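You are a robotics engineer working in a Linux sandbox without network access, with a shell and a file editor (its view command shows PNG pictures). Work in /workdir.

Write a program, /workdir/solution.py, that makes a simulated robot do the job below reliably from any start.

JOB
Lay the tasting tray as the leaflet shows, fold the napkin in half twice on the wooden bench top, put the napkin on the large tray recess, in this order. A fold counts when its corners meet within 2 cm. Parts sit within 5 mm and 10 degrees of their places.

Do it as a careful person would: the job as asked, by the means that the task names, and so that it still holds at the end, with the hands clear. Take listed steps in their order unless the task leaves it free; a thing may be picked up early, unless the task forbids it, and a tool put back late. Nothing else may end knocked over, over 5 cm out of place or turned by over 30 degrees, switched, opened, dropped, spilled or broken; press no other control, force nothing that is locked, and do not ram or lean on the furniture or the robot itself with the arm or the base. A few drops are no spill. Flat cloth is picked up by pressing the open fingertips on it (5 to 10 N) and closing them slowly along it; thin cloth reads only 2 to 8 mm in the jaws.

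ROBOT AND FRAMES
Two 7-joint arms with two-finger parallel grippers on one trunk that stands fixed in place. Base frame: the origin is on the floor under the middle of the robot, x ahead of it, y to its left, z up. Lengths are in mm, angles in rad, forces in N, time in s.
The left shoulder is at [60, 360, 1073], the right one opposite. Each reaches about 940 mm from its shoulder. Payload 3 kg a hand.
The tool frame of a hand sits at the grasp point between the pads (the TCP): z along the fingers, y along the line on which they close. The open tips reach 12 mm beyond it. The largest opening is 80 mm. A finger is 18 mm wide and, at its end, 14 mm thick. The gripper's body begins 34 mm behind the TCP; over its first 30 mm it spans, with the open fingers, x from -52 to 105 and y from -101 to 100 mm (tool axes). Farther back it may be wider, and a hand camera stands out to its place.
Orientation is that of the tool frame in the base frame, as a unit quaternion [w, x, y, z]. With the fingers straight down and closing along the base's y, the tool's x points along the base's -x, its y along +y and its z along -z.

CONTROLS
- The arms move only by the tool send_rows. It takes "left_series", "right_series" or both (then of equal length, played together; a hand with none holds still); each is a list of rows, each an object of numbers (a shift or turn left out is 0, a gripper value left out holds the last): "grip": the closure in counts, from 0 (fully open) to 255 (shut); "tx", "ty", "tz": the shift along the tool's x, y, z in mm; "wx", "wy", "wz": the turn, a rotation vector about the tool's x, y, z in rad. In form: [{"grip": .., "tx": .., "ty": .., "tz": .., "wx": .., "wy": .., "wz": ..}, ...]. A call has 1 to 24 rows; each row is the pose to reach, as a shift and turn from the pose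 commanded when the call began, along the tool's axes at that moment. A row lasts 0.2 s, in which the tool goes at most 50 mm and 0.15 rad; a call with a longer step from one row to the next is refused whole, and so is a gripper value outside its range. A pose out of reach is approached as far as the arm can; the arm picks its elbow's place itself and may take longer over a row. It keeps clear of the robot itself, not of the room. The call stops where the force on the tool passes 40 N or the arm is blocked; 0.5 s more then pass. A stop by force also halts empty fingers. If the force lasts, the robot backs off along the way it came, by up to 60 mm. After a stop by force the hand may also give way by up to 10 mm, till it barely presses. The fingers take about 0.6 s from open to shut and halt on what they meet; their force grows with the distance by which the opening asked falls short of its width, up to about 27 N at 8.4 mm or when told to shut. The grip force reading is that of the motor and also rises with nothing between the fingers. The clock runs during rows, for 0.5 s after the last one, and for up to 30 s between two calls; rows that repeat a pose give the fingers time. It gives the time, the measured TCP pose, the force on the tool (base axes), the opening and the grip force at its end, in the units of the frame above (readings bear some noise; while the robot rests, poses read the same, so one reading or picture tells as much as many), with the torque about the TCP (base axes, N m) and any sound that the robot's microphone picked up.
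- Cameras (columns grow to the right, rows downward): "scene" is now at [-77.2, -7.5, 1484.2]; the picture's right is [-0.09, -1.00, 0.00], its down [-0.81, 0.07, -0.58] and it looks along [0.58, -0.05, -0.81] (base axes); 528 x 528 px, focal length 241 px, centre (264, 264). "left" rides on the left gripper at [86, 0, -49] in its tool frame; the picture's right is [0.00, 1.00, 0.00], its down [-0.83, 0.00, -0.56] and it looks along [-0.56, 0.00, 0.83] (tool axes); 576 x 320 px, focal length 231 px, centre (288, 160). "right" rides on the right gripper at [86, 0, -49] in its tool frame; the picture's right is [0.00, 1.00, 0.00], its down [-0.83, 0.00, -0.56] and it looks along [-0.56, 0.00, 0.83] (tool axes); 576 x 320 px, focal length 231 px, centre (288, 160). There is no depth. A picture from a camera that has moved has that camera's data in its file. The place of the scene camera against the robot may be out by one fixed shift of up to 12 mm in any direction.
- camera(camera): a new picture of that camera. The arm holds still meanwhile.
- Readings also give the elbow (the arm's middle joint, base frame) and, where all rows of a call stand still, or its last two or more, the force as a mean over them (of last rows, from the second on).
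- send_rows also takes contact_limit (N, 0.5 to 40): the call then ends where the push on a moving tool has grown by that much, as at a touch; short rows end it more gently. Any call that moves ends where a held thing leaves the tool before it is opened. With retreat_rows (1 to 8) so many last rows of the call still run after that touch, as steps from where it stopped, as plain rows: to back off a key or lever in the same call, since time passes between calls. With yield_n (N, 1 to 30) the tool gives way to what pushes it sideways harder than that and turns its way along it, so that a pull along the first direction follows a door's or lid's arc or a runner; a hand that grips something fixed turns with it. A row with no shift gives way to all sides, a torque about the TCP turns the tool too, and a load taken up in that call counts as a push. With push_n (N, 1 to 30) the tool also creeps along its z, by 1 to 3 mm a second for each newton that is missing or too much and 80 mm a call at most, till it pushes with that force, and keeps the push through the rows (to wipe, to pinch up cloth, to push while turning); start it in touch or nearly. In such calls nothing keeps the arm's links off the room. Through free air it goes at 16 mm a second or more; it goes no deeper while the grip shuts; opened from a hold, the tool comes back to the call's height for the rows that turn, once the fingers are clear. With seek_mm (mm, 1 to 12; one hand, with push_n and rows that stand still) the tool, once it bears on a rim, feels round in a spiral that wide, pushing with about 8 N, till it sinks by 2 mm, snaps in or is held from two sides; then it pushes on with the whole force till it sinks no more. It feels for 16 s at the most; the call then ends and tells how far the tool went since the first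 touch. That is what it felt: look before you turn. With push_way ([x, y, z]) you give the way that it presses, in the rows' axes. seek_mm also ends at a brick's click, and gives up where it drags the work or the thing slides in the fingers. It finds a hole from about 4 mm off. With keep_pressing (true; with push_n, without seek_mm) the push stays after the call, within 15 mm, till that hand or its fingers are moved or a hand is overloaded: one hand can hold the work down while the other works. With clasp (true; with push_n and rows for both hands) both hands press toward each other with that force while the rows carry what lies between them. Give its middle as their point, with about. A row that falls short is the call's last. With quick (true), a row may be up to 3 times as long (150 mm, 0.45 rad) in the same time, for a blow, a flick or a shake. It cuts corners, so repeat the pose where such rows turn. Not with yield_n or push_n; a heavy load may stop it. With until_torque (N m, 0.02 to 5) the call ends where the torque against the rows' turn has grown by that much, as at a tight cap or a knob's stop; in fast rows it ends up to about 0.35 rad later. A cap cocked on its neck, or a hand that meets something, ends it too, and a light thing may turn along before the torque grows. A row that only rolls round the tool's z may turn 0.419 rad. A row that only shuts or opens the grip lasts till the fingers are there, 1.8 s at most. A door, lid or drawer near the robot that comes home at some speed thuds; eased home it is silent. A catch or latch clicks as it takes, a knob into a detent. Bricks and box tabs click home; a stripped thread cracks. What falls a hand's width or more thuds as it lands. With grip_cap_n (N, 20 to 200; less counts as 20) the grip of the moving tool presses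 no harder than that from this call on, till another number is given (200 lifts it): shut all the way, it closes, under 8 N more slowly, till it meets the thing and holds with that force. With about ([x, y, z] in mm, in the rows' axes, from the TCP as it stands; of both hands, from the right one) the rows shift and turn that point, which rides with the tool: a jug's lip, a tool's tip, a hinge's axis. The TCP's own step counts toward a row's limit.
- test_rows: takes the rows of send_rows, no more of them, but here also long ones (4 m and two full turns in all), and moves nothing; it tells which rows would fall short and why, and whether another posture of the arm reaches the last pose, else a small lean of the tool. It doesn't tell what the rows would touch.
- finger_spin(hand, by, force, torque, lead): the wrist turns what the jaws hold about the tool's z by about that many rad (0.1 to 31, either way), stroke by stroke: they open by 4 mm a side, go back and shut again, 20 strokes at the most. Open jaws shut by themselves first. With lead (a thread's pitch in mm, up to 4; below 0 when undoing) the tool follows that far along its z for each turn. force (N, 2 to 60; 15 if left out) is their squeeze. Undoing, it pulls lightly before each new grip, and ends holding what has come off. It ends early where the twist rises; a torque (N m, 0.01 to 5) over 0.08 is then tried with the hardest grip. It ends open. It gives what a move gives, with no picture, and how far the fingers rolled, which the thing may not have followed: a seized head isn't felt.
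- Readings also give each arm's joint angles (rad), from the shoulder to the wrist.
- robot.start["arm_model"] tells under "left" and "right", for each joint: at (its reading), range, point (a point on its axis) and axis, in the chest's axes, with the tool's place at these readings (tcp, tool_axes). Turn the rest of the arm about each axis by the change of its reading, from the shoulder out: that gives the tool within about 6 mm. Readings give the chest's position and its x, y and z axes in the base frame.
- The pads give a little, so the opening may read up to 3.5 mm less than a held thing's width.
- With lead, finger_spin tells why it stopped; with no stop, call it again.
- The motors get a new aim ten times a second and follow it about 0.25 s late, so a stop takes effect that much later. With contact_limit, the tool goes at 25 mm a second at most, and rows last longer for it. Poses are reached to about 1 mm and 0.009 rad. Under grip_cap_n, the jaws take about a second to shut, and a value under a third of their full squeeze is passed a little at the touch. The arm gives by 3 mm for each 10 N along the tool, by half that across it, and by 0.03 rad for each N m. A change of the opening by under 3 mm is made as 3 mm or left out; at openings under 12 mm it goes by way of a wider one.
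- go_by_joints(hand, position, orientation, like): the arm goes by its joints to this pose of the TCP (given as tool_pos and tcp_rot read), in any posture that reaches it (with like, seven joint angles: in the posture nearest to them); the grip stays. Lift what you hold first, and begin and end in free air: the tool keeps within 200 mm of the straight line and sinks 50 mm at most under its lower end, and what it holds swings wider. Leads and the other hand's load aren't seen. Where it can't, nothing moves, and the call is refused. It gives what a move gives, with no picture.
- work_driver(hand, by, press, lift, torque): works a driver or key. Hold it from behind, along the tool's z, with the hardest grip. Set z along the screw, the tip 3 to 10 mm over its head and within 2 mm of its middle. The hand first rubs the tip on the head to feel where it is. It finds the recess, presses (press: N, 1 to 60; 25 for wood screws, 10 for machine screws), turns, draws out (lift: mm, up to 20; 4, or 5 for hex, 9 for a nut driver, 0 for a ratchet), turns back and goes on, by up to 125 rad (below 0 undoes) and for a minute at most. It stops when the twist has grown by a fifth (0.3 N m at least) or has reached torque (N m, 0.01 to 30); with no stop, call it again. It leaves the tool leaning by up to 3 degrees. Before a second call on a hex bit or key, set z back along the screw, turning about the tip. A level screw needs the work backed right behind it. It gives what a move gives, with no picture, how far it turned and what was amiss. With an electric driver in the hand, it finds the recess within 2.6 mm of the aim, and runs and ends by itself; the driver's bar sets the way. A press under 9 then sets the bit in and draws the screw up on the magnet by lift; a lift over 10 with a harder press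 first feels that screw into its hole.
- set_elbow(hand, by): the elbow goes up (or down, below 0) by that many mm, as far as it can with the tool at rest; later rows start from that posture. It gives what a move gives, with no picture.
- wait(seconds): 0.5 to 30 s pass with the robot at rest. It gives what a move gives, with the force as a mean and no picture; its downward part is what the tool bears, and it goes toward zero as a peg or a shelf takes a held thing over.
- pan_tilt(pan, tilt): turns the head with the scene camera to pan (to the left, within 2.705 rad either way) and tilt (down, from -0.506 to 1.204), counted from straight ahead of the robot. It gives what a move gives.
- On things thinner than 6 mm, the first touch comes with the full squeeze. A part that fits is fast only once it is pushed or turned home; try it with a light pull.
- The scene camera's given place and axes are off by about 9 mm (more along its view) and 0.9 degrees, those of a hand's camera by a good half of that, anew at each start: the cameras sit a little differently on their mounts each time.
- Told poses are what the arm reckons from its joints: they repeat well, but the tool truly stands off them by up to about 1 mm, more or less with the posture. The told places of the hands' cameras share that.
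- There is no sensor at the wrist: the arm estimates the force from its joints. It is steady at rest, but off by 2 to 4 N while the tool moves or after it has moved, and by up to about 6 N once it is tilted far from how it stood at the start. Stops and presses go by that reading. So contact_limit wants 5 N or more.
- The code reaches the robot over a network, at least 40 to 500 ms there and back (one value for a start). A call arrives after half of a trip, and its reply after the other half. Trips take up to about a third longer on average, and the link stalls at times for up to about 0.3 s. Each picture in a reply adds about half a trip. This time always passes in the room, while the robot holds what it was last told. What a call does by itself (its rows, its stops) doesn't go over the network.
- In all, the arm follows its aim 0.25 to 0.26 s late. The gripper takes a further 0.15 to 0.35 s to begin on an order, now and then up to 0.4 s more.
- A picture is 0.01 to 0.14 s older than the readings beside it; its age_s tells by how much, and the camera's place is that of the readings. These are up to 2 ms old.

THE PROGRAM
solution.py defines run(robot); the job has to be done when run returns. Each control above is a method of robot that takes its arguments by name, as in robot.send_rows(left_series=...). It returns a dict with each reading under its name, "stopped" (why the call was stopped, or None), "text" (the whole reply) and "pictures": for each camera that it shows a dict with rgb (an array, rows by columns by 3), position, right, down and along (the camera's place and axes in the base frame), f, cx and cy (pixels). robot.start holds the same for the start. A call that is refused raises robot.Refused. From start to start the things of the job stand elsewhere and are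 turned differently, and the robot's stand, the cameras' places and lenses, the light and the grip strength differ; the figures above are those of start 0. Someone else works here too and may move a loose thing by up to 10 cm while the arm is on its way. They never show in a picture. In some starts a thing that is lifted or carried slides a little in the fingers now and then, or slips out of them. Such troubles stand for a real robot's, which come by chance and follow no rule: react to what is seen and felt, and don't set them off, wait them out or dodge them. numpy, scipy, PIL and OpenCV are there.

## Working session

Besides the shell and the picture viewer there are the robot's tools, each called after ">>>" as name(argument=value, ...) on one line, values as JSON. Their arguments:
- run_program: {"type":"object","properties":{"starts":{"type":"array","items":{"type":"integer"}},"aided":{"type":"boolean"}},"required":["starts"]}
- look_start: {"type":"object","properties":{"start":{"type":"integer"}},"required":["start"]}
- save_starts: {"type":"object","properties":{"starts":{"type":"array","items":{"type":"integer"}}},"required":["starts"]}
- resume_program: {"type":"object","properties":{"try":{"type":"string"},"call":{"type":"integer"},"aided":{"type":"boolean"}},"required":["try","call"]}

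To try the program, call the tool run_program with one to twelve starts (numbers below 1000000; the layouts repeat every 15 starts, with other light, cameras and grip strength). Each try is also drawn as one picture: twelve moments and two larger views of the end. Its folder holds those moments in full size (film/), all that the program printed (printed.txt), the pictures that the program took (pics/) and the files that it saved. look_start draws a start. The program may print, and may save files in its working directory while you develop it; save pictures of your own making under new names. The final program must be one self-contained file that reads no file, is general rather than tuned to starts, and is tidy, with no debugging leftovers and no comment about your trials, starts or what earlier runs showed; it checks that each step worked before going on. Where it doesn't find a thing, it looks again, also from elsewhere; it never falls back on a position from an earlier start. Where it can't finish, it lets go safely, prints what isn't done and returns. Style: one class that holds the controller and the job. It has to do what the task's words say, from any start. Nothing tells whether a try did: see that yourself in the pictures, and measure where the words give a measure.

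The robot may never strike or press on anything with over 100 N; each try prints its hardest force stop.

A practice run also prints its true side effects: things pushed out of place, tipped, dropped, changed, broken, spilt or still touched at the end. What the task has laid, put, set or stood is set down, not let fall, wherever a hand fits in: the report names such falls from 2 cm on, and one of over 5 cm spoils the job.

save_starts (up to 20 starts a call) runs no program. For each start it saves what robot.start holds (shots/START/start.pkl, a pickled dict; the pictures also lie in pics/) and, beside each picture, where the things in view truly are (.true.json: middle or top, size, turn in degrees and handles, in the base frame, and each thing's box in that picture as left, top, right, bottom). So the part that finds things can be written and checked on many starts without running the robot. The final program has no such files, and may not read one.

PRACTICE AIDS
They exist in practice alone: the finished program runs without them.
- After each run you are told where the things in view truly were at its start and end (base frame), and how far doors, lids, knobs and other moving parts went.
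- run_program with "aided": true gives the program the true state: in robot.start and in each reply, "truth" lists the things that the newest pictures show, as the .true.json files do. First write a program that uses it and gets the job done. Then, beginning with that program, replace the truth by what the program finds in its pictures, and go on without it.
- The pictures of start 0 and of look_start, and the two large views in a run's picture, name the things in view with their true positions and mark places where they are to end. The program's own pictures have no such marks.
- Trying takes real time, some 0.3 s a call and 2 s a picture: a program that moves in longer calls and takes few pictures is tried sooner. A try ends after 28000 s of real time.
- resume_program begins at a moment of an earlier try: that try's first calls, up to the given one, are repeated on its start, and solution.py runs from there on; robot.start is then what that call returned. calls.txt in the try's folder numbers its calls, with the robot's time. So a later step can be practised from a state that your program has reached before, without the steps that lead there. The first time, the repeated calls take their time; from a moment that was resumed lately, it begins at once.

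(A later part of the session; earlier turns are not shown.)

>>> run_program(starts=[0,1,4,5,7,8,11,12], aided=true)

```text
start 0: the program ran to its end; ended at 1223 s after 637 calls; force stops 0; side effects: none; picture: runs/039_start0/film.png
truly, at the start (base frame, mm): tasting tray middle [801.0, -197.0, 747.0], turned -90.0 degrees; flavour card middle [612.0, 190.0, 773.0], turned -82.0 degrees; iced petit four middle [612.0, -121.0, 763.0], turned -117.0 degrees; iced petit four middle [702.0, 166.0, 758.0], turned -60.0 degrees; iced petit four middle [611.0, -215.0, 763.0], turned 45.0 degrees; iced petit four middle [672.0, 90.0, 761.0], turned -90.0 degrees; cake fork middle [572.0, -366.0, 746.0], turned 0.0 degrees; cake fork middle [639.0, -364.0, 746.0], turned 15.0 degrees; napkin middle [824.0, 244.0, 758.0], its own corners [[816.0, 341.0, 741.0], [766.0, 268.0, 741.0], [832.0, 112.0, 741.0], [938.0, 290.0, 741.0]], 35% lying open; wooden bench top top [874.0, 370.0, 740.0], turned -90.0 degrees; large tray recess top [802.0, -95.0, 749.0], turned -90.0 degrees; clothes peg middle [642.0, 395.0, 748.0], turned -10.0 degrees; sample plate middle [635.0, -83.0, 743.0], turned -90.0 degrees
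truly, at the end (base frame, mm): tasting tray middle [801.0, -197.0, 747.0], turned -90.0 degrees; flavour card middle [879.0, -298.0, 782.0], turned -90.0 degrees; iced petit four middle [611.0, -98.0, 763.0], turned -114.0 degrees; iced petit four middle [813.0, -307.0, 767.0], turned 0.0 degrees; iced petit four middle [614.0, -191.0, 763.0], turned 48.0 degrees; iced petit four middle [743.0, -306.0, 766.0], turned -90.0 degrees; cake fork middle [572.0, -366.0, 746.0], turned 0.0 degrees; cake fork middle [639.0, -364.0, 746.0], turned 15.0 degrees; napkin middle [743.0, 128.0, 752.0], its own corners [[823.0, 199.0, 740.0], [905.0, 111.0, 741.0], [632.0, 106.0, 742.0], [621.0, 128.0, 741.0]], 29% lying open; wooden bench top top [874.0, 370.0, 740.0], turned -90.0 degrees; large tray recess top [801.0, -95.0, 749.0], turned -90.0 degrees; leaflet middle [1075.0, 7.0, 873.0], turned -91.0 degrees; clothes peg middle [642.0, 395.0, 748.0], turned -10.0 degrees; sample plate middle [632.0, -54.0, 743.0], turned -88.0 degrees

start 1: the program ran to its end; ended at 1216 s after 545 calls; force stops 0; side effects: none; picture: runs/039_start1/film.png
truly, at the start (base frame, mm): tasting tray middle [841.0, -161.0, 747.0], turned -91.0 degrees; flavour card middle [689.0, 194.0, 773.0], turned -77.0 degrees; iced petit four middle [628.0, -146.0, 763.0], turned 91.0 degrees; iced petit four middle [603.0, 19.0, 761.0], turned -89.0 degrees; iced petit four middle [671.0, -231.0, 763.0], turned 85.0 degrees; iced petit four middle [628.0, -49.0, 763.0], turned 78.0 degrees; cake fork middle [594.0, -339.0, 746.0], turned 163.0 degrees; cake fork middle [692.0, -365.0, 746.0], turned 1.0 degrees; napkin middle [769.0, 231.0, 757.0], its own corners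 [[746.0, 321.0, 742.0], [732.0, 242.0, 749.0], [831.0, 117.0, 741.0], [781.0, 278.0, 761.0]], 25% lying open; wooden bench top top [874.0, 370.0, 740.0], turned -90.0 degrees; large tray recess top [843.0, -59.0, 749.0], turned -91.0 degrees; clothes peg middle [642.0, 395.0, 748.0], turned -10.0 degrees; sample plate middle [654.0, -90.0, 743.0], turned -91.0 degrees
truly, at the end (base frame, mm): tasting tray middle [841.0, -161.0, 747.0], turned -91.0 degrees; flavour card middle [918.0, -263.0, 782.0], turned -91.0 degrees; iced petit four middle [630.0, -94.0, 763.0], turned 96.0 degrees; iced petit four middle [596.0, 38.0, 761.0], turned -79.0 degrees; iced petit four middle [625.0, -5.0, 763.0], turned 89.0 degrees; napkin middle [799.0, 235.0, 746.0], its own corners [[651.0, 153.0, 741.0], [654.0, 177.0, 741.0], [841.0, 392.0, 761.0], [840.0, 396.0, 742.0]], 44% lying open; wooden bench top top [874.0, 370.0, 740.0], turned -90.0 degrees; large tray recess top [843.0, -59.0, 749.0], turned -91.0 degrees; sample plate middle [651.0, -29.0, 743.0], turned -87.0 degrees; clothes peg middle [642.0, 395.0, 748.0], turned -10.0 degrees; teal t-shirt middle [819.0, 640.0, 742.0], its own corners (two of the hem, then the upper outer ends) [[587.0, 806.0, 742.0], [587.0, 473.0, 742.0], [933.0, 387.0, 744.0], [933.0, 892.0, 743.0]], the middle of its top edge [1021.0, 640.0, 742.0], 100% lying open

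start 4: the program ran to its end; ended at 848 s after 390 calls; force stops 0; side effects: none; picture: runs/039_start4/film.png
truly, at the start (base frame, mm): tasting tray middle [800.0, -234.0, 747.0], turned -87.0 degrees; flavour card middle [593.0, 83.0, 773.0], turned -107.0 degrees; iced petit four middle [627.0, -184.0, 763.0], turned -86.0 degrees; iced petit four middle [728.0, 38.0, 758.0], turned -138.0 degrees; iced petit four middle [600.0, -265.0, 763.0], turned -76.0 degrees; iced petit four middle [575.0, -31.0, 761.0], turned -74.0 degrees; cake fork middle [597.0, -411.0, 746.0], turned 11.0 degrees; cake fork middle [645.0, -391.0, 746.0], turned 6.0 degrees; napkin middle [822.0, 156.0, 758.0], its own corners [[801.0, 248.0, 741.0], [767.0, 168.0, 741.0], [824.0, -15.0, 741.0], [858.0, 207.0, 743.0]], 31% lying open; wooden bench top top [874.0, 320.0, 740.0], turned -90.0 degrees; large tray recess top [794.0, -133.0, 749.0], turned -87.0 degrees; sample plate middle [627.0, -145.0, 743.0], turned -90.0 degrees; clothes peg middle [642.0, 345.0, 748.0], turned -10.0 degrees
truly, at the end (base frame, mm): tasting tray middle [800.0, -234.0, 747.0], turned -87.0 degrees; flavour card middle [884.0, -331.0, 782.0], turned -87.0 degrees; iced petit four middle [627.0, -184.0, 763.0], turned -86.0 degrees; iced petit four middle [819.0, -342.0, 767.0], turned 3.0 degrees; iced petit four middle [600.0, -265.0, 763.0], turned -76.0 degrees; iced petit four middle [575.0, -31.0, 761.0], turned -74.0 degrees; cake fork middle [597.0, -411.0, 746.0], turned 11.0 degrees; cake fork middle [645.0, -391.0, 746.0], turned 6.0 degrees; napkin middle [791.0, -137.0, 753.0], its own corners [[715.0, -77.0, 750.0], [711.0, -73.0, 751.0], [713.0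, -52.0, 753.0], [730.0, -139.0, 756.0]], 25% lying open; wooden bench top top [874.0, 320.0, 740.0], turned -90.0 degrees; large tray recess top [794.0, -133.0, 749.0], turned -87.0 degrees; sample plate middle [627.0, -145.0, 743.0], turned -90.0 degrees; leaflet middle [1058.0, -50.0, 873.0], turned -89.0 degrees

start 5: the program ran to its end; ended at 683 s after 353 calls; force stops 0; side effects: none; picture: runs/039_start5/film.png
truly, at the start (base frame, mm): tasting tray middle [815.0, -287.0, 747.0], turned -87.0 degrees; flavour card middle [618.0, 69.0, 773.0], turned -102.0 degrees; iced petit four middle [654.0, -252.0, 763.0], turned 78.0 degrees; iced petit four middle [626.0, -328.0, 764.0], turned -173.0 degrees; iced petit four middle [673.0, 92.0, 757.0], turned 168.0 degrees; iced petit four middle [585.0, -136.0, 762.0], turned -9.0 degrees; cake fork middle [563.0, -325.0, 746.0], turned 177.0 degrees; cake fork middle [659.0, -440.0, 746.0], turned 4.0 degrees; napkin middle [812.0, 108.0, 758.0], its own corners [[796.0, 202.0, 742.0], [768.0, 112.0, 741.0], [843.0, -27.0, 741.0], [853.0, 147.0, 745.0]], 27% lying open; wooden bench top top [874.0, 270.0, 740.0], turned -90.0 degrees; large tray recess top [811.0, -185.0, 749.0], turned -87.0 degrees; clothes peg middle [642.0, 295.0, 748.0], turned -10.0 degrees
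truly, at the end (base frame, mm): tasting tray middle [815.0, -287.0, 747.0], turned -87.0 degrees; flavour card middle [898.0, -383.0, 782.0], turned -87.0 degrees; iced petit four middle [654.0, -252.0, 763.0], turned 78.0 degrees; iced petit four middle [626.0, -328.0, 764.0], turned -173.0 degrees; iced petit four middle [759.0, -333.0, 766.0], turned 3.0 degrees; iced petit four middle [585.0, -136.0, 762.0], turned -9.0 degrees; cake fork middle [563.0, -325.0, 746.0], turned 177.0 degrees; cake fork middle [659.0, -440.0, 746.0], turned 4.0 degrees; napkin middle [709.0, 55.0, 753.0], its own corners [[740.0, 94.0, 744.0], [838.0, 62.0, 761.0], [675.0, 94.0, 741.0], [532.0, 25.0, 720.0]], 32% lying open; wooden bench top top [874.0, 270.0, 740.0], turned -90.0 degrees; large tray recess top [810.0, -185.0, 749.0], turned -87.0 degrees; leaflet middle [1057.0, -94.0, 873.0], turned -88.0 degrees; clothes peg middle [642.0, 295.0, 748.0], turned -10.0 degrees; sample plate middle [627.0, -195.0, 743.0], turned -90.0 degrees

start 7: the program ran to its end; ended at 1355 s after 732 calls; force stops 0; side effects: none; picture: runs/039_start7/film.png
truly, at the start (base frame, mm): tasting tray middle [794.0, -167.0, 747.0], turned -90.0 degrees; flavour card middle [689.0, 221.0, 773.0], turned -78.0 degrees; iced petit four middle [616.0, -33.0, 763.0], turned -145.0 degrees; iced petit four middle [582.0, 67.0, 762.0], turned -64.0 degrees; iced petit four middle [627.0, -160.0, 763.0], turned -86.0 degrees; iced petit four middle [726.0, 131.0, 757.0], turned -85.0 degrees; cake fork middle [601.0, -288.0, 746.0], turned 2.0 degrees; cake fork middle [645.0, -303.0, 746.0], turned -1.0 degrees; napkin middle [820.0, 261.0, 756.0], its own corners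 [[786.0, 373.0, 741.0], [776.0, 286.0, 741.0], [840.0, 144.0, 741.0], [935.0, 329.0, 741.0]], 37% lying open; wooden bench top top [874.0, 420.0, 740.0], turned -90.0 degrees; large tray recess top [794.0, -65.0, 749.0], turned -90.0 degrees; sample plate middle [626.0, -45.0, 743.0], turned -89.0 degrees; clothes peg middle [642.0, 445.0, 748.0], turned -10.0 degrees
truly, at the end (base frame, mm): tasting tray middle [794.0, -167.0, 747.0], turned -90.0 degrees; flavour card middle [873.0, -268.0, 782.0], turned -90.0 degrees; iced petit four middle [616.0, -17.0, 763.0], turned -144.0 degrees; iced petit four middle [806.0, -276.0, 767.0], turned -90.0 degrees; napkin middle [646.0, 209.0, 752.0], its own corners [[541.0, 271.0, 710.0], [637.0, 195.0, 741.0], [816.0, 179.0, 741.0], [611.0, 155.0, 741.0]], 26% lying open; wooden bench top top [874.0, 420.0, 740.0], turned -90.0 degrees; large tray recess top [794.0, -65.0, 749.0], turned -90.0 degrees; sample plate middle [626.0, -24.0, 743.0], turned -88.0 degrees; clothes peg middle [642.0, 445.0, 748.0], turned -10.0 degrees; leaflet middle [1024.0, -72.0, 873.0], turned -91.0 degrees

start 8: the program ran to its end; ended at 1242 s after 603 calls; force stops 0; side effects: none; picture: runs/039_start8/film.png
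truly, at the start (base frame, mm): tasting tray middle [808.0, -216.0, 747.0], turned -89.0 degrees; flavour card middle [621.0, 129.0, 773.0], turned -114.0 degrees; iced petit four middle [597.0, 26.0, 763.0], turned -76.0 degrees; iced petit four middle [692.0, 211.0, 758.0], turned -57.0 degrees; iced petit four middle [608.0, -232.0, 763.0], turned 130.0 degrees; iced petit four middle [617.0, -125.0, 763.0], turned -164.0 degrees; cake fork middle [601.0, -367.0, 746.0], turned 8.0 degrees; cake fork middle [655.0, -343.0, 746.0], turned -1.0 degrees; napkin middle [818.0, 253.0, 755.0], its own corners [[824.0, 341.0, 742.0], [795.0, 259.0, 741.0], [839.0, 111.0, 742.0], [912.0, 281.0, 741.0]], 26% lying open; wooden bench top top [874.0, 370.0, 740.0], turned -90.0 degrees; large tray recess top [806.0, -114.0, 749.0], turned -89.0 degrees; clothes peg middle [642.0, 395.0, 748.0], turned -10.0 degrees; sample plate middle [624.0, -100.0, 743.0], turned -87.0 degrees
truly, at the end (base frame, mm): tasting tray middle [808.0, -216.0, 747.0], turned -89.0 degrees; flavour card middle [888.0, -317.0, 782.0], turned -89.0 degrees; iced petit four middle [820.0, -259.0, 766.0], turned -179.0 degrees; iced petit four middle [822.0, -326.0, 767.0], turned -179.0 degrees; iced petit four middle [608.0, -232.0, 763.0], turned 130.0 degrees; iced petit four middle [617.0, -125.0, 763.0], turned -164.0 degrees; cake fork middle [601.0, -367.0, 746.0], turned 8.0 degrees; cake fork middle [655.0, -343.0, 746.0], turned -1.0 degrees; napkin middle [671.0, 137.0, 750.0], its own corners [[625.0, 117.0, 748.0], [867.0, 154.0, 741.0], [643.0, 210.0, 742.0], [540.0, 84.0, 679.0]], 38% lying open; wooden bench top top [874.0, 370.0, 740.0], turned -90.0 degrees; large tray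 recess top [806.0, -114.0, 749.0], turned -89.0 degrees; leaflet middle [1071.0, -86.0, 873.0], turned -87.0 degrees; clothes peg middle [642.0, 395.0, 748.0], turned -10.0 degrees; sample plate middle [624.0, -100.0, 743.0], turned -87.0 degrees

start 11: the program ran to its end; ended at 581 s after 301 calls; force stops 0; side effects: none; picture: runs/039_start11/film.png
truly, at the start (base frame, mm): tasting tray middle [802.0, -195.0, 747.0], turned -92.0 degrees; flavour card middle [642.0, 214.0, 773.0], turned -106.0 degrees; iced petit four middle [627.0, -134.0, 763.0], turned -86.0 degrees; iced petit four middle [595.0, -62.0, 764.0], turned 7.0 degrees; iced petit four middle [597.0, -199.0, 763.0], turned -29.0 degrees; iced petit four middle [730.0, 84.0, 757.0], turned 115.0 degrees; cake fork middle [603.0, -347.0, 746.0], turned -1.0 degrees; cake fork middle [648.0, -365.0, 746.0], turned -178.0 degrees; napkin middle [828.0, 239.0, 756.0], its own corners [[828.0, 339.0, 741.0], [780.0, 252.0, 741.0], [849.0, 113.0, 742.0], [926.0, 282.0, 741.0]], 31% lying open; wooden bench top top [874.0, 370.0, 740.0], turned -90.0 degrees; large tray recess top [806.0, -93.0, 749.0], turned -92.0 degrees; clothes peg middle [642.0, 395.0, 748.0], turned -10.0 degrees; sample plate middle [627.0, -95.0, 743.0], turned -90.0 degrees
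truly, at the end (base frame, mm): tasting tray middle [802.0, -194.0, 747.0], turned -92.0 degrees; flavour card middle [877.0, -297.0, 782.0], turned -92.0 degrees; iced petit four middle [626.0, -137.0, 763.0], turned -86.0 degrees; iced petit four middle [594.0, -66.0, 764.0], turned 7.0 degrees; iced petit four middle [597.0, -202.0, 763.0], turned -29.0 degrees; iced petit four middle [742.0, -301.0, 766.0], turned 88.0 degrees; cake fork middle [603.0, -347.0, 746.0], turned -1.0 degrees; cake fork middle [648.0, -365.0, 746.0], turned -178.0 degrees; napkin middle [669.0, 195.0, 740.0], its own corners [[823.0, 263.0, 744.0], [541.0, 260.0, 703.0], [523.0, 271.0, 719.0], [809.0, 268.0, 741.0]], 46% lying open; wooden bench top top [874.0, 370.0, 740.0], turned -90.0 degrees; large tray recess top [805.0, -93.0, 749.0], turned -92.0 degrees; clothes peg middle [642.0, 395.0, 748.0], turned -10.0 degrees; sample plate middle [626.0, -99.0, 743.0], turned -90.0 degrees

start 12: the program ran to its end; ended at 501 s after 281 calls; force stops 0; side effects: none; picture: runs/039_start12/film.png
truly, at the start (base frame, mm): tasting tray middle [814.0, -221.0, 747.0], turned -87.0 degrees; flavour card middle [586.0, 122.0, 773.0], turned -93.0 degrees; iced petit four middle [596.0, -189.0, 763.0], turned 151.0 degrees; iced petit four middle [615.0, -117.0, 764.0], turned 109.0 degrees; iced petit four middle [638.0, -263.0, 763.0], turned -178.0 degrees; iced petit four middle [677.0, 72.0, 757.0], turned -145.0 degrees; cake fork middle [611.0, -384.0, 746.0], turned -3.0 degrees; cake fork middle [663.0, -387.0, 746.0], turned 3.0 degrees; napkin middle [821.0, 174.0, 753.0], its own corners [[807.0, 261.0, 742.0], [799.0, 169.0, 741.0], [850.0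, 37.0, 741.0], [897.0, 237.0, 741.0]], 29% lying open; wooden bench top top [874.0, 320.0, 740.0], turned -90.0 degrees; large tray recess top [809.0, -119.0, 749.0], turned -87.0 degrees; clothes peg middle [642.0, 345.0, 748.0], turned -10.0 degrees; sample plate middle [613.0, -147.0, 743.0], turned -88.0 degrees
truly, at the end (base frame, mm): tasting tray middle [814.0, -221.0, 747.0], turned -87.0 degrees; flavour card middle [898.0, -317.0, 782.0], turned -87.0 degrees; iced petit four middle [596.0, -189.0, 763.0], turned 151.0 degrees; iced petit four middle [615.0, -117.0, 764.0], turned 109.0 degrees; iced petit four middle [638.0, -263.0, 763.0], turned -178.0 degrees; iced petit four middle [762.0, -334.0, 766.0], turned 94.0 degrees; cake fork middle [611.0, -384.0, 746.0], turned -3.0 degrees; cake fork middle [663.0, -387.0, 746.0], turned 3.0 degrees; napkin middle [805.0, -125.0, 754.0], its own corners [[741.0, -58.0, 750.0], [778.0, -114.0, 763.0], [726.0, -41.0, 750.0], [727.0, -58.0, 750.0]], 25% lying open; wooden bench top top [874.0, 320.0, 740.0], turned -90.0 degrees; large tray recess top [808.0, -119.0, 749.0], turned -87.0 degrees; sample plate middle [613.0, -147.0, 743.0], turned -88.0 degrees; leaflet middle [1076.0, -44.0, 873.0], turned -87.0 degrees
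```

```bash
cd /workdir/dev; wc -l p*.py; cat nl.sh; ls ../tries 2>/dev/null | tail -12; ls /workdir
```

```text
    40 p0_head.py
   218 p1_motion.py
    98 p2_vision.py
   114 p3_tray.py
   286 p4_parts.py
   592 p5_lay.py
   293 p6_cloth.py
   350 p7_fold.py
    19 pv.py
  2010 total
# nl.sh RUNPREFIX [regex]: the napkin part of the logs, short
for d in $(ls -d /workdir/runs/$1* | sort -V); do echo "== $(basename $d)"; if grep -q LAID $d/log.txt; then sed -n '/LAID/,$p' $d/log.txt; else grep -q inspect $d/log.txt && tail -2 $d/log.txt || cat $d/log.txt; fi | grep -E "${2:-pinch |hangs|NOTE|MARK|Trouble|Error|SHORT|STOP}" | grep -v "shot.*pinch" | grep -v "^  *raise" | sed 's/, /,/g; s/  */ /g; s/\[ /[/g; s/array//g' | cut -c1-${3:-120}; done
dev
pics
runs
shots
solution.py
start0
```

```bash
cd /workdir/dev; cat p6_cloth.py
```

```text
    # ------------------------------------------------------------------ seeing the napkin

    def napkin_outline(self, view, height=2.0):
        """The napkin's outline on the bench, counter-clockwise at every millimetre, and which of its points
        are truly its rim rather than the picture's; or None."""
        low = np.array([480.0, self.tray[1] - 100])
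        pixels = self.project(view, self.grid(low, low + [560, 900], 1.0, self.bench + height))
        seen = self.sample(view.clear, pixels) > 0.99
        cloth = (self.sample(self.likeness(view, "napkin"), pixels) > 0.5) & seen
        cloth = cv2.morphologyEx(cloth.astype(np.uint8), cv2.MORPH_OPEN, np.ones((3, 3), np.uint8))
        cloth = cv2.morphologyEx(cloth, cv2.MORPH_CLOSE, np.ones((5, 5), np.uint8))
        contours = cv2.findContours(cloth, cv2.RETR_EXTERNAL, cv2.CHAIN_APPROX_NONE)[0]
        contour = max(contours, key=cv2.contourArea, default=None)
        if contour is None or cv2.contourArea(contour) < 1500:
            return None
        cells = ndimage.gaussian_filter1d(contour[:, 0, ::-1].astype(float), 1.5, axis=0, mode="wrap")
        run = np.r_[0, np.cumsum(np.linalg.norm(np.diff(cells, axis=0), axis=1))]
        cells = np.stack([np.interp(np.arange(run[-1]), run, column) for column in cells.T], -1)
        inner = ndimage.binary_erosion(seen, iterations=4)
        return Record(points=low + cells, sure=inner[tuple(np.round(cells).astype(int).T)],
                      area=cv2.contourArea(contour))

    def corner_at(self, outline, index, legs=(10, 45)):
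        """The corner at an outline's point: its tip, the way into the cloth, its opening angle, and whether
        it is clean, that is square, sharp and in full view."""
        point = outline.points[index]
        sides = [np.take(outline.points, index + side * np.arange(*legs), 0, mode="wrap") for side in (-1, 1)]
        ways = self.unit([side[len(side) // 2:].mean(0) - side[:len(side) // 2].mean(0) for side in sides])
        opening = (self.heading(ways[0]) - self.heading(ways[1])) % 360
        inward = self.level(self.heading(ways[1]) + opening / 2)
        tip, blunt = point, np.inf
        if 40 < opening < 140:
            meeting = sides[0].mean(0) + ways[0] * np.linalg.solve(ways.T, sides[1].mean(0) - sides[0].mean(0))[0]
            blunt = np.linalg.norm(outline.points - meeting, axis=1).min()
            tip = meeting if blunt < 8 else point
        sure = bool(np.take(outline.sure, index + np.arange(-25, 26), mode="wrap").all())
        return Record(tip=tip, inward=inward, opening=opening, index=index, sure=sure, blunt=blunt,
                      clean=sure and blunt < 8 and 64 < opening < 116)

    def farthest_corner(self, outline, way):
        return self.corner_at(outline, int(np.argmax(outline.points @ np.asarray(way, float)[:2])))

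    def corners(self, outline):
        """All corners that stand out from an outline."""
        ahead, behind = (np.roll(outline.points, shift, 0) - outline.points for shift in (-22, 22))
        sharpness = np.where(ahead[:, 0] * behind[:, 1] > ahead[:, 1] * behind[:, 0],
                             np.linalg.norm(ahead + behind, axis=1), 0)
        peaks = (sharpness == ndimage.maximum_filter1d(sharpness, 35, mode="wrap")) & (sharpness > 16)
        return [self.corner_at(outline, int(index)) for index in np.flatnonzero(peaks)]

    def crookedness(self, outline, first, last):
        """How far a stretch of an outline strays from the straight line between its ends."""
        points = np.take(outline.points, np.arange(min(first, last), max(first, last) + 1), 0, mode="wrap")
        return float(np.abs((points - points[0]) @ self.level(self.heading(points[-1] - points[0]) + 90)).max())

    def rectangle(self, outline):
        """The rectangle round an outline: its middle, its short and long side, the heading of the long one,
        and the share of it that is cloth."""
        middle, sides, angle = cv2.minAreaRect(outline.points.astype(np.float32))
        return Record(middle=np.array(middle), short=min(sides), long=max(sides), fill=outline.area / np.prod(sides),
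                      yaw=angle + 90 * (sides[1] > sides[0]))

    def hanging_shape(self):
        """Points that the lower part of the napkin fills as it hangs from the left hand. The right hand looks at it
        from three sides, from so low that nothing on the bench is behind it."""
        top = self.pose("left")[0]
        axes = [np.arange(*span, 3.0) for span in (top[0] + [-135, 135], top[1] + [-135, 135], (self.bench + 125, top[2] - 110))]
        cells = np.stack(np.meshgrid(*axes, indexing="ij"), -1)
        votes = np.zeros(cells.shape[:3], int)
        self.set_gap("right", 80)
        for yaw in (112, 52, 82):
            view = self.look_at("right", self.over_bench(top, 220), 280, yaw, 70, (0, -8))
            if view is not None:
                pixels = self.project(view, cells)
                cloth = self.sample(cv2.dilate(self.likeness(view, "napkin"), np.ones((3, 3))), pixels) > 0.4
                votes += np.where(cloth, 1, -3) * (self.sample(view.clear, pixels) > 0.99)
        labels, count = ndimage.label(votes >= 2, np.ones((3, 3, 3)))
        sizes = np.bincount(labels.ravel())[1:]
        if not count or sizes.max() < 300:
            raise self.Trouble("the napkin is not seen to hang from the fingers")
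        return cells[labels == 1 + np.argmax(sizes)]

    # ------------------------------------------------------------------ handling cloth

    BODY_HEIGHT = 19.0
    PINCH_DEPTH = 18.0
    PINCH_GAP = 44.0

    def level(self, yaw):
        return self.turn("z", yaw)[:2, 0]

    def over_bench(self, point, height):
        return np.r_[point[:2], self.bench + height]

    def reaching(self, hand, place, yaw, pitch=0.0):
        """A pose with the fingers down, leaning away from the shoulder as far as it takes to get there,
        and raised if the hand would then touch the bench or its body the tray."""
        place = np.array(place, float)
        outward = (place - self.forward(hand, self.joints(hand))[2][1]) * [1, 1, 0]
        for angle in (0, 8, -8, 16, 24, 32, 42, 50):
            rot = self.turn(np.cross(outward, self.UP), angle) @ self.facing(yaw, pitch)
            if self.posture(hand, place + 6 * self.unit(outward), rot) is not None:
                break
        depth = max(self.hand_depth(rot, 0.0) + 3, self.hand_depth(rot, 0.0, slice(2)) + self.BODY_HEIGHT)
        return np.r_[place[:2], max(place[2], self.bench + depth)], rot

    def pinching_pose(self, hand, point, yaws, gap, floor=0.0):
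        """A pose within reach that has both fingertips on the bench around a point, or None. It is the most upright
        one that closes most nearly the way of the first yaw."""
        for pitch, yaw in sorted(itertools.product((0, 7, -7, 14, -14, -22, -30, -35), yaws),
                                 key=lambda pair: abs(pair[0]) + abs(self.wrap(pair[1] - yaws[0], 180))):
            rot = self.facing(yaw, pitch)
            place = self.over_bench(point, floor + self.hand_depth(rot, gap, slice(2, None))) - rot[:, 2] * [8, 8, 0]
            if all(self.posture(hand, place + shift, rot) is not None for shift in ([3, 0, -6], [0, 0, 60])):
                return place, rot
        return None

    def has_cloth(self, hand):
        return 0.6 < self.gap(hand) < 16 and self.state[hand + "_grasp_force"] > 3

    def touch_down(self, poses):
        """Lowers hands to poses that have their fingertips on the bench, till they feel it."""
        if not self.follow({hand: [(place + 18 * self.UP, rot)] for hand, (place, rot) in poses.items()}, step=12):
            raise self.Trouble("a hand was stopped on its way to the napkin")
        self.follow({hand: [(place - 6 * self.UP, rot)] for hand, (place, rot) in poses.items()}, step=1.6, contact_limit=6)

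    def bear_on(self, gap, floor=0.0, **aims):
        """Sets open fingertips on the cloth. A hand's aim is a point and the yaws that it may take."""
        poses = {hand: self.pinching_pose(hand, *aim, gap, floor) for hand, aim in aims.items()}
        if None in poses.values():
            raise self.Trouble("the napkin is out of reach")
        for hand, (place, rot) in poses.items():
            self.set_gap(hand, gap)
            if not self.travel(hand, place + 50 * self.UP, rot):
                raise self.Trouble("a hand was stopped on its way to the napkin")
        self.touch_down(poses)

    def rise(self, *hands):
        self.follow({hand: [(self.pose(hand)[0] + 50 * self.UP, self.pose(hand)[1])] for hand in hands}, step=12)

    def pinch(self, gap=PINCH_GAP, **aims):
        """Presses open fingertips on the cloth, closes them slowly and tells whether they all hold it."""
        self.bear_on(gap, **aims)
        rows = [{}] * 2 + [{"grip": self.counts(g)} for g in np.linspace(gap, 0, int(gap / 6) + 1)]
        self.call("send_rows", **{hand + "_series": rows for hand in aims}, push_n=7)
        missed = [hand for hand in aims if not self.has_cloth(hand)]
        if missed:
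            self.release(*missed)
        return not missed

    def unpinch(self, gap=PINCH_GAP, floor=0.0, **shifts):
        """Opens the fingers slowly while they press on the bench, which smooths out the ridge that they held.
        Meanwhile each hand moves by its shift."""
        poses = {hand: self.pose(hand) for hand in shifts}
        self.touch_down({hand: (self.over_bench(place, floor + self.hand_depth(rot, 2.0, slice(2, None))), rot)
                         for hand, (place, rot) in poses.items()})
        series = {}
        for hand, shift in shifts.items():
            local = self.pose(hand)[1].T @ np.r_[shift, 0]
            series[hand + "_series"] = [{}] * 3 + [
                dict(zip(("tx", "ty", "tz"), (local * share).tolist()), grip=self.counts(8 + share * (gap - 8)))
                for share in np.minimum(np.arange(10) / 7, 1)]
        self.call("send_rows", **series, push_n=6)
        self.rise(*shifts)

    def shove(self, hand, point, yaw, goal, turn, floor=0.0):
        """Slides the napkin as a whole under two fingertips, so that a point of it gets to a goal, and turns it."""
        self.bear_on(80, floor, **{hand: (point, (yaw,))})
        (place, rot), middle = self.pose(hand), np.r_[point, 0]
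        path = [(middle + share * np.r_[goal - point, 0] + spin @ (place - middle), spin @ rot)
                for share in np.linspace(0, 1, 2 + int(abs(turn) / 30))[1:] for spin in [self.turn("z", share * turn)]]
        done = self.follow({hand: path}, step=8, swing=0.05, push_n=5)
        self.rise(hand)
        if not done:
            raise self.Trouble("the hand that slid the napkin was stopped")

    def aim_at(self, corner, turns, deeper=0.0):
        """The aim for a pinch whose ridge runs from a point of the outline into the cloth."""
        return corner.tip + (self.PINCH_DEPTH + deeper) * corner.inward, self.heading(corner.inward) + np.array(turns)

    def release(self, *hands, gap=30.0):
        self.call("send_rows", **{hand + "_series": [{"grip": self.counts(max(g, self.gap(hand)))}
                                                     for g in np.linspace(10, gap, 4)] for hand in hands})
        self.rise(*hands)

    def yaw_of(self, hand):
        """The hand's yaw, counted on through the range that its wrist turns through."""
        (place, rot), angles = self.pose(hand), self.joints(hand)
        rough = self.heading(place - self.forward(hand, angles)[2][1]) + np.degrees(angles[6]) * self.WRIST_SENSE[hand]
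        return rough + self.wrap(self.heading(rot[:, 1]) - 90 - rough)

    def catch_tip(self):
        """The right hand takes the lowest tip of the napkin that hangs from the left one."""
        for bite in (12, 18, 25):
            shape = self.hanging_shape()
            above = shape[:, 2].min() - self.bench - 215
            if above > 35:
                self.line("left", self.pose("left")[0] - above * self.UP, step=12)
                self.call("wait", seconds=1.0)
                shape = self.hanging_shape()
            lowest = shape[shape[:, 2] < shape[:, 2].min() + 4]
            lowest = lowest[np.argmin(np.linalg.norm(lowest - lowest.mean(0), axis=1))]
            near = shape[(np.abs(shape[:, 2] - lowest[2] - bite) < 7) & (np.linalg.norm(shape - lowest, axis=1) < bite + 22)]
            point = np.r_[near[:, :2].mean(0), lowest[2] + bite]
            above = shape[(shape[:, 2] > point[2]) & (shape[:, 2] < point[2] + 70)][::3]
            poses = [(point + 3 * rot[:, 2], rot) for rot in (self.facing(yaw, 100) for yaw in (70, 85, 55, 100, 40))]
            poses.sort(key=lambda pose: -min(self.clearance(*pose, 80, above), 8) // 4)
            place, rot = next((pose for pose in poses if self.posture("right", *pose) is not None), poses[0])
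            dip = min(35, place[2] - self.bench - self.hand_depth(rot) - 8) * self.UP
            way = [(place - 130 * rot[:, 2] * [1, 1, 0] - dip, rot), (place - 15 * rot[:, 2] * [1, 1, 0] - dip, rot)]
            if self.follow({"right": way}, step=25) and self.line("right", place, rot, step=8):
                self.set_gap("right", 0, rows=6)
                if self.has_cloth("right"):
                    return
                self.set_gap("right", 80)
            self.follow({"right": way[::-1]}, step=25)
        raise self.Trouble("the hanging tip of the napkin was not caught")

    def span(self):
        return float(np.linalg.norm(self.pose("left")[0] - self.pose("right")[0]))

    def stretch(self, most):
        """Takes the left hand away from the right one till the napkin is taut, eases it, and returns the span."""
        (left, rot), right = self.pose("left"), self.pose("right")[0]
        way = self.unit(left - right)
        self.line("left", right + most * way, rot, step=4, contact_limit=6)
        self.line("left", self.pose("left")[0] - 10 * way, rot, step=10)
        return self.span()

    def lead(self, step=18.0, **paths):
        """Takes hands that hold cloth through stations (point, height, yaw and, if wanted, pitch),
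        and sees that they still hold it."""
        done = self.follow({hand: [self.reaching(hand, self.over_bench(point, height), *turns)
                                   for point, height, *turns in path] for hand, path in paths.items()}, step=step)
        if not all(self.has_cloth(hand) for hand in paths):
            raise self.Trouble("the napkin slipped out of the fingers")
        if not done:
            raise self.Trouble("a hand that held the napkin was stopped")

    def lead_pair(self, stations, heading, span, stances=((45, 0), (45, 0)), step=18.0):
        """Takes both hands abreast through stations (middle, height). On the way to the first one they swing round
        to this heading and span, and each to its stance: how far it is turned inward, and its pitch."""
        (left, left_rot), (right, right_rot) = (self.pose(hand) for hand in self.HANDS)
        last = np.r_[(left + right)[:2] / 2, np.linalg.norm((left - right)[:2]), left[2] - self.bench, right[2] - self.bench,
                     self.wrap(self.heading(left - right) - 90), self.yaw_of("left"), self.yaw_of("right"),
                     [self.heading(-rot[2, ::-2]) for rot in (left_rot, right_rot)]]
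        (left_splay, left_pitch), (right_splay, right_pitch) = stances
        paths = {hand: [] for hand in self.HANDS}
        for middle, height in stations:
            goal = np.r_[middle, span, height, height, heading, heading - left_splay, heading + right_splay,
                         left_pitch, right_pitch]
            for values in np.linspace(last, goal, 2 + int(np.abs(goal - last)[5:].max() / 20))[1:]:
                for index, hand in enumerate(self.HANDS):
                    point = values[:2] + (0.5 - index) * values[2] * self.level(values[5] + 90)
                    paths[hand].append((point, *values[[3 + index, 6 + index, 8 + index]]))
            last = goal
        self.lead(step, **paths)

    def lift_clear(self, *hands, height=60.0):
        """Takes hands that have pinched cloth straight up from the bench."""
        places = {hand: self.pose(hand)[0] for hand in hands}
        self.follow({hand: [(self.over_bench(place, max(height, place[2] - self.bench)), self.pose(hand)[1])]
                     for hand, place in places.items()}, step=12)

    def see_corner(self, hand, near, yaw, distance, pitch):
        """A close look at the corner that points towards a hand that faces this way."""
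        self.set_gap(hand, 80)
        for _ in range(2):
            view = self.look_at(hand, self.over_bench(near, 0), distance, yaw, pitch, (0, 10, 20, 30, 40))
            outline = view and self.napkin_outline(view)
            if not outline:
                break
            corner = self.farthest_corner(outline, -self.level(yaw))
            if corner.sure:
                return corner
            near = corner.tip
        raise self.Trouble("the napkin's corner is not where it was laid")

    def take_corners(self, sight, **expected):
        """Pinches for each hand the corner that is expected at a place, pointing towards a hand with a yaw.
        sight is the distance and pitch from which they look. Tells whether all the corners were clean."""
        corners = {}
        for deeper in (0, 3, 8):
            hands = [hand for hand in expected if not self.has_cloth(hand)]
            for hand in hands:
                near, yaw = expected[hand]
                corners[hand] = self.see_corner(hand, corners[hand].tip if hand in corners else near, yaw, *sight)
            if len(corners) == 2 and np.linalg.norm(corners["left"].tip - corners["right"].tip) < 230:
                raise self.Trouble("the napkin's corners lie too close together")
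            if self.pinch(**{hand: self.aim_at(corners[hand], (0, -25 * self.WRIST_SENSE[hand]), deeper) for hand in hands}):
                return deeper < 5 and all(corner.clean for corner in corners.values())
        raise self.Trouble("the pinch at a corner caught nothing")
```

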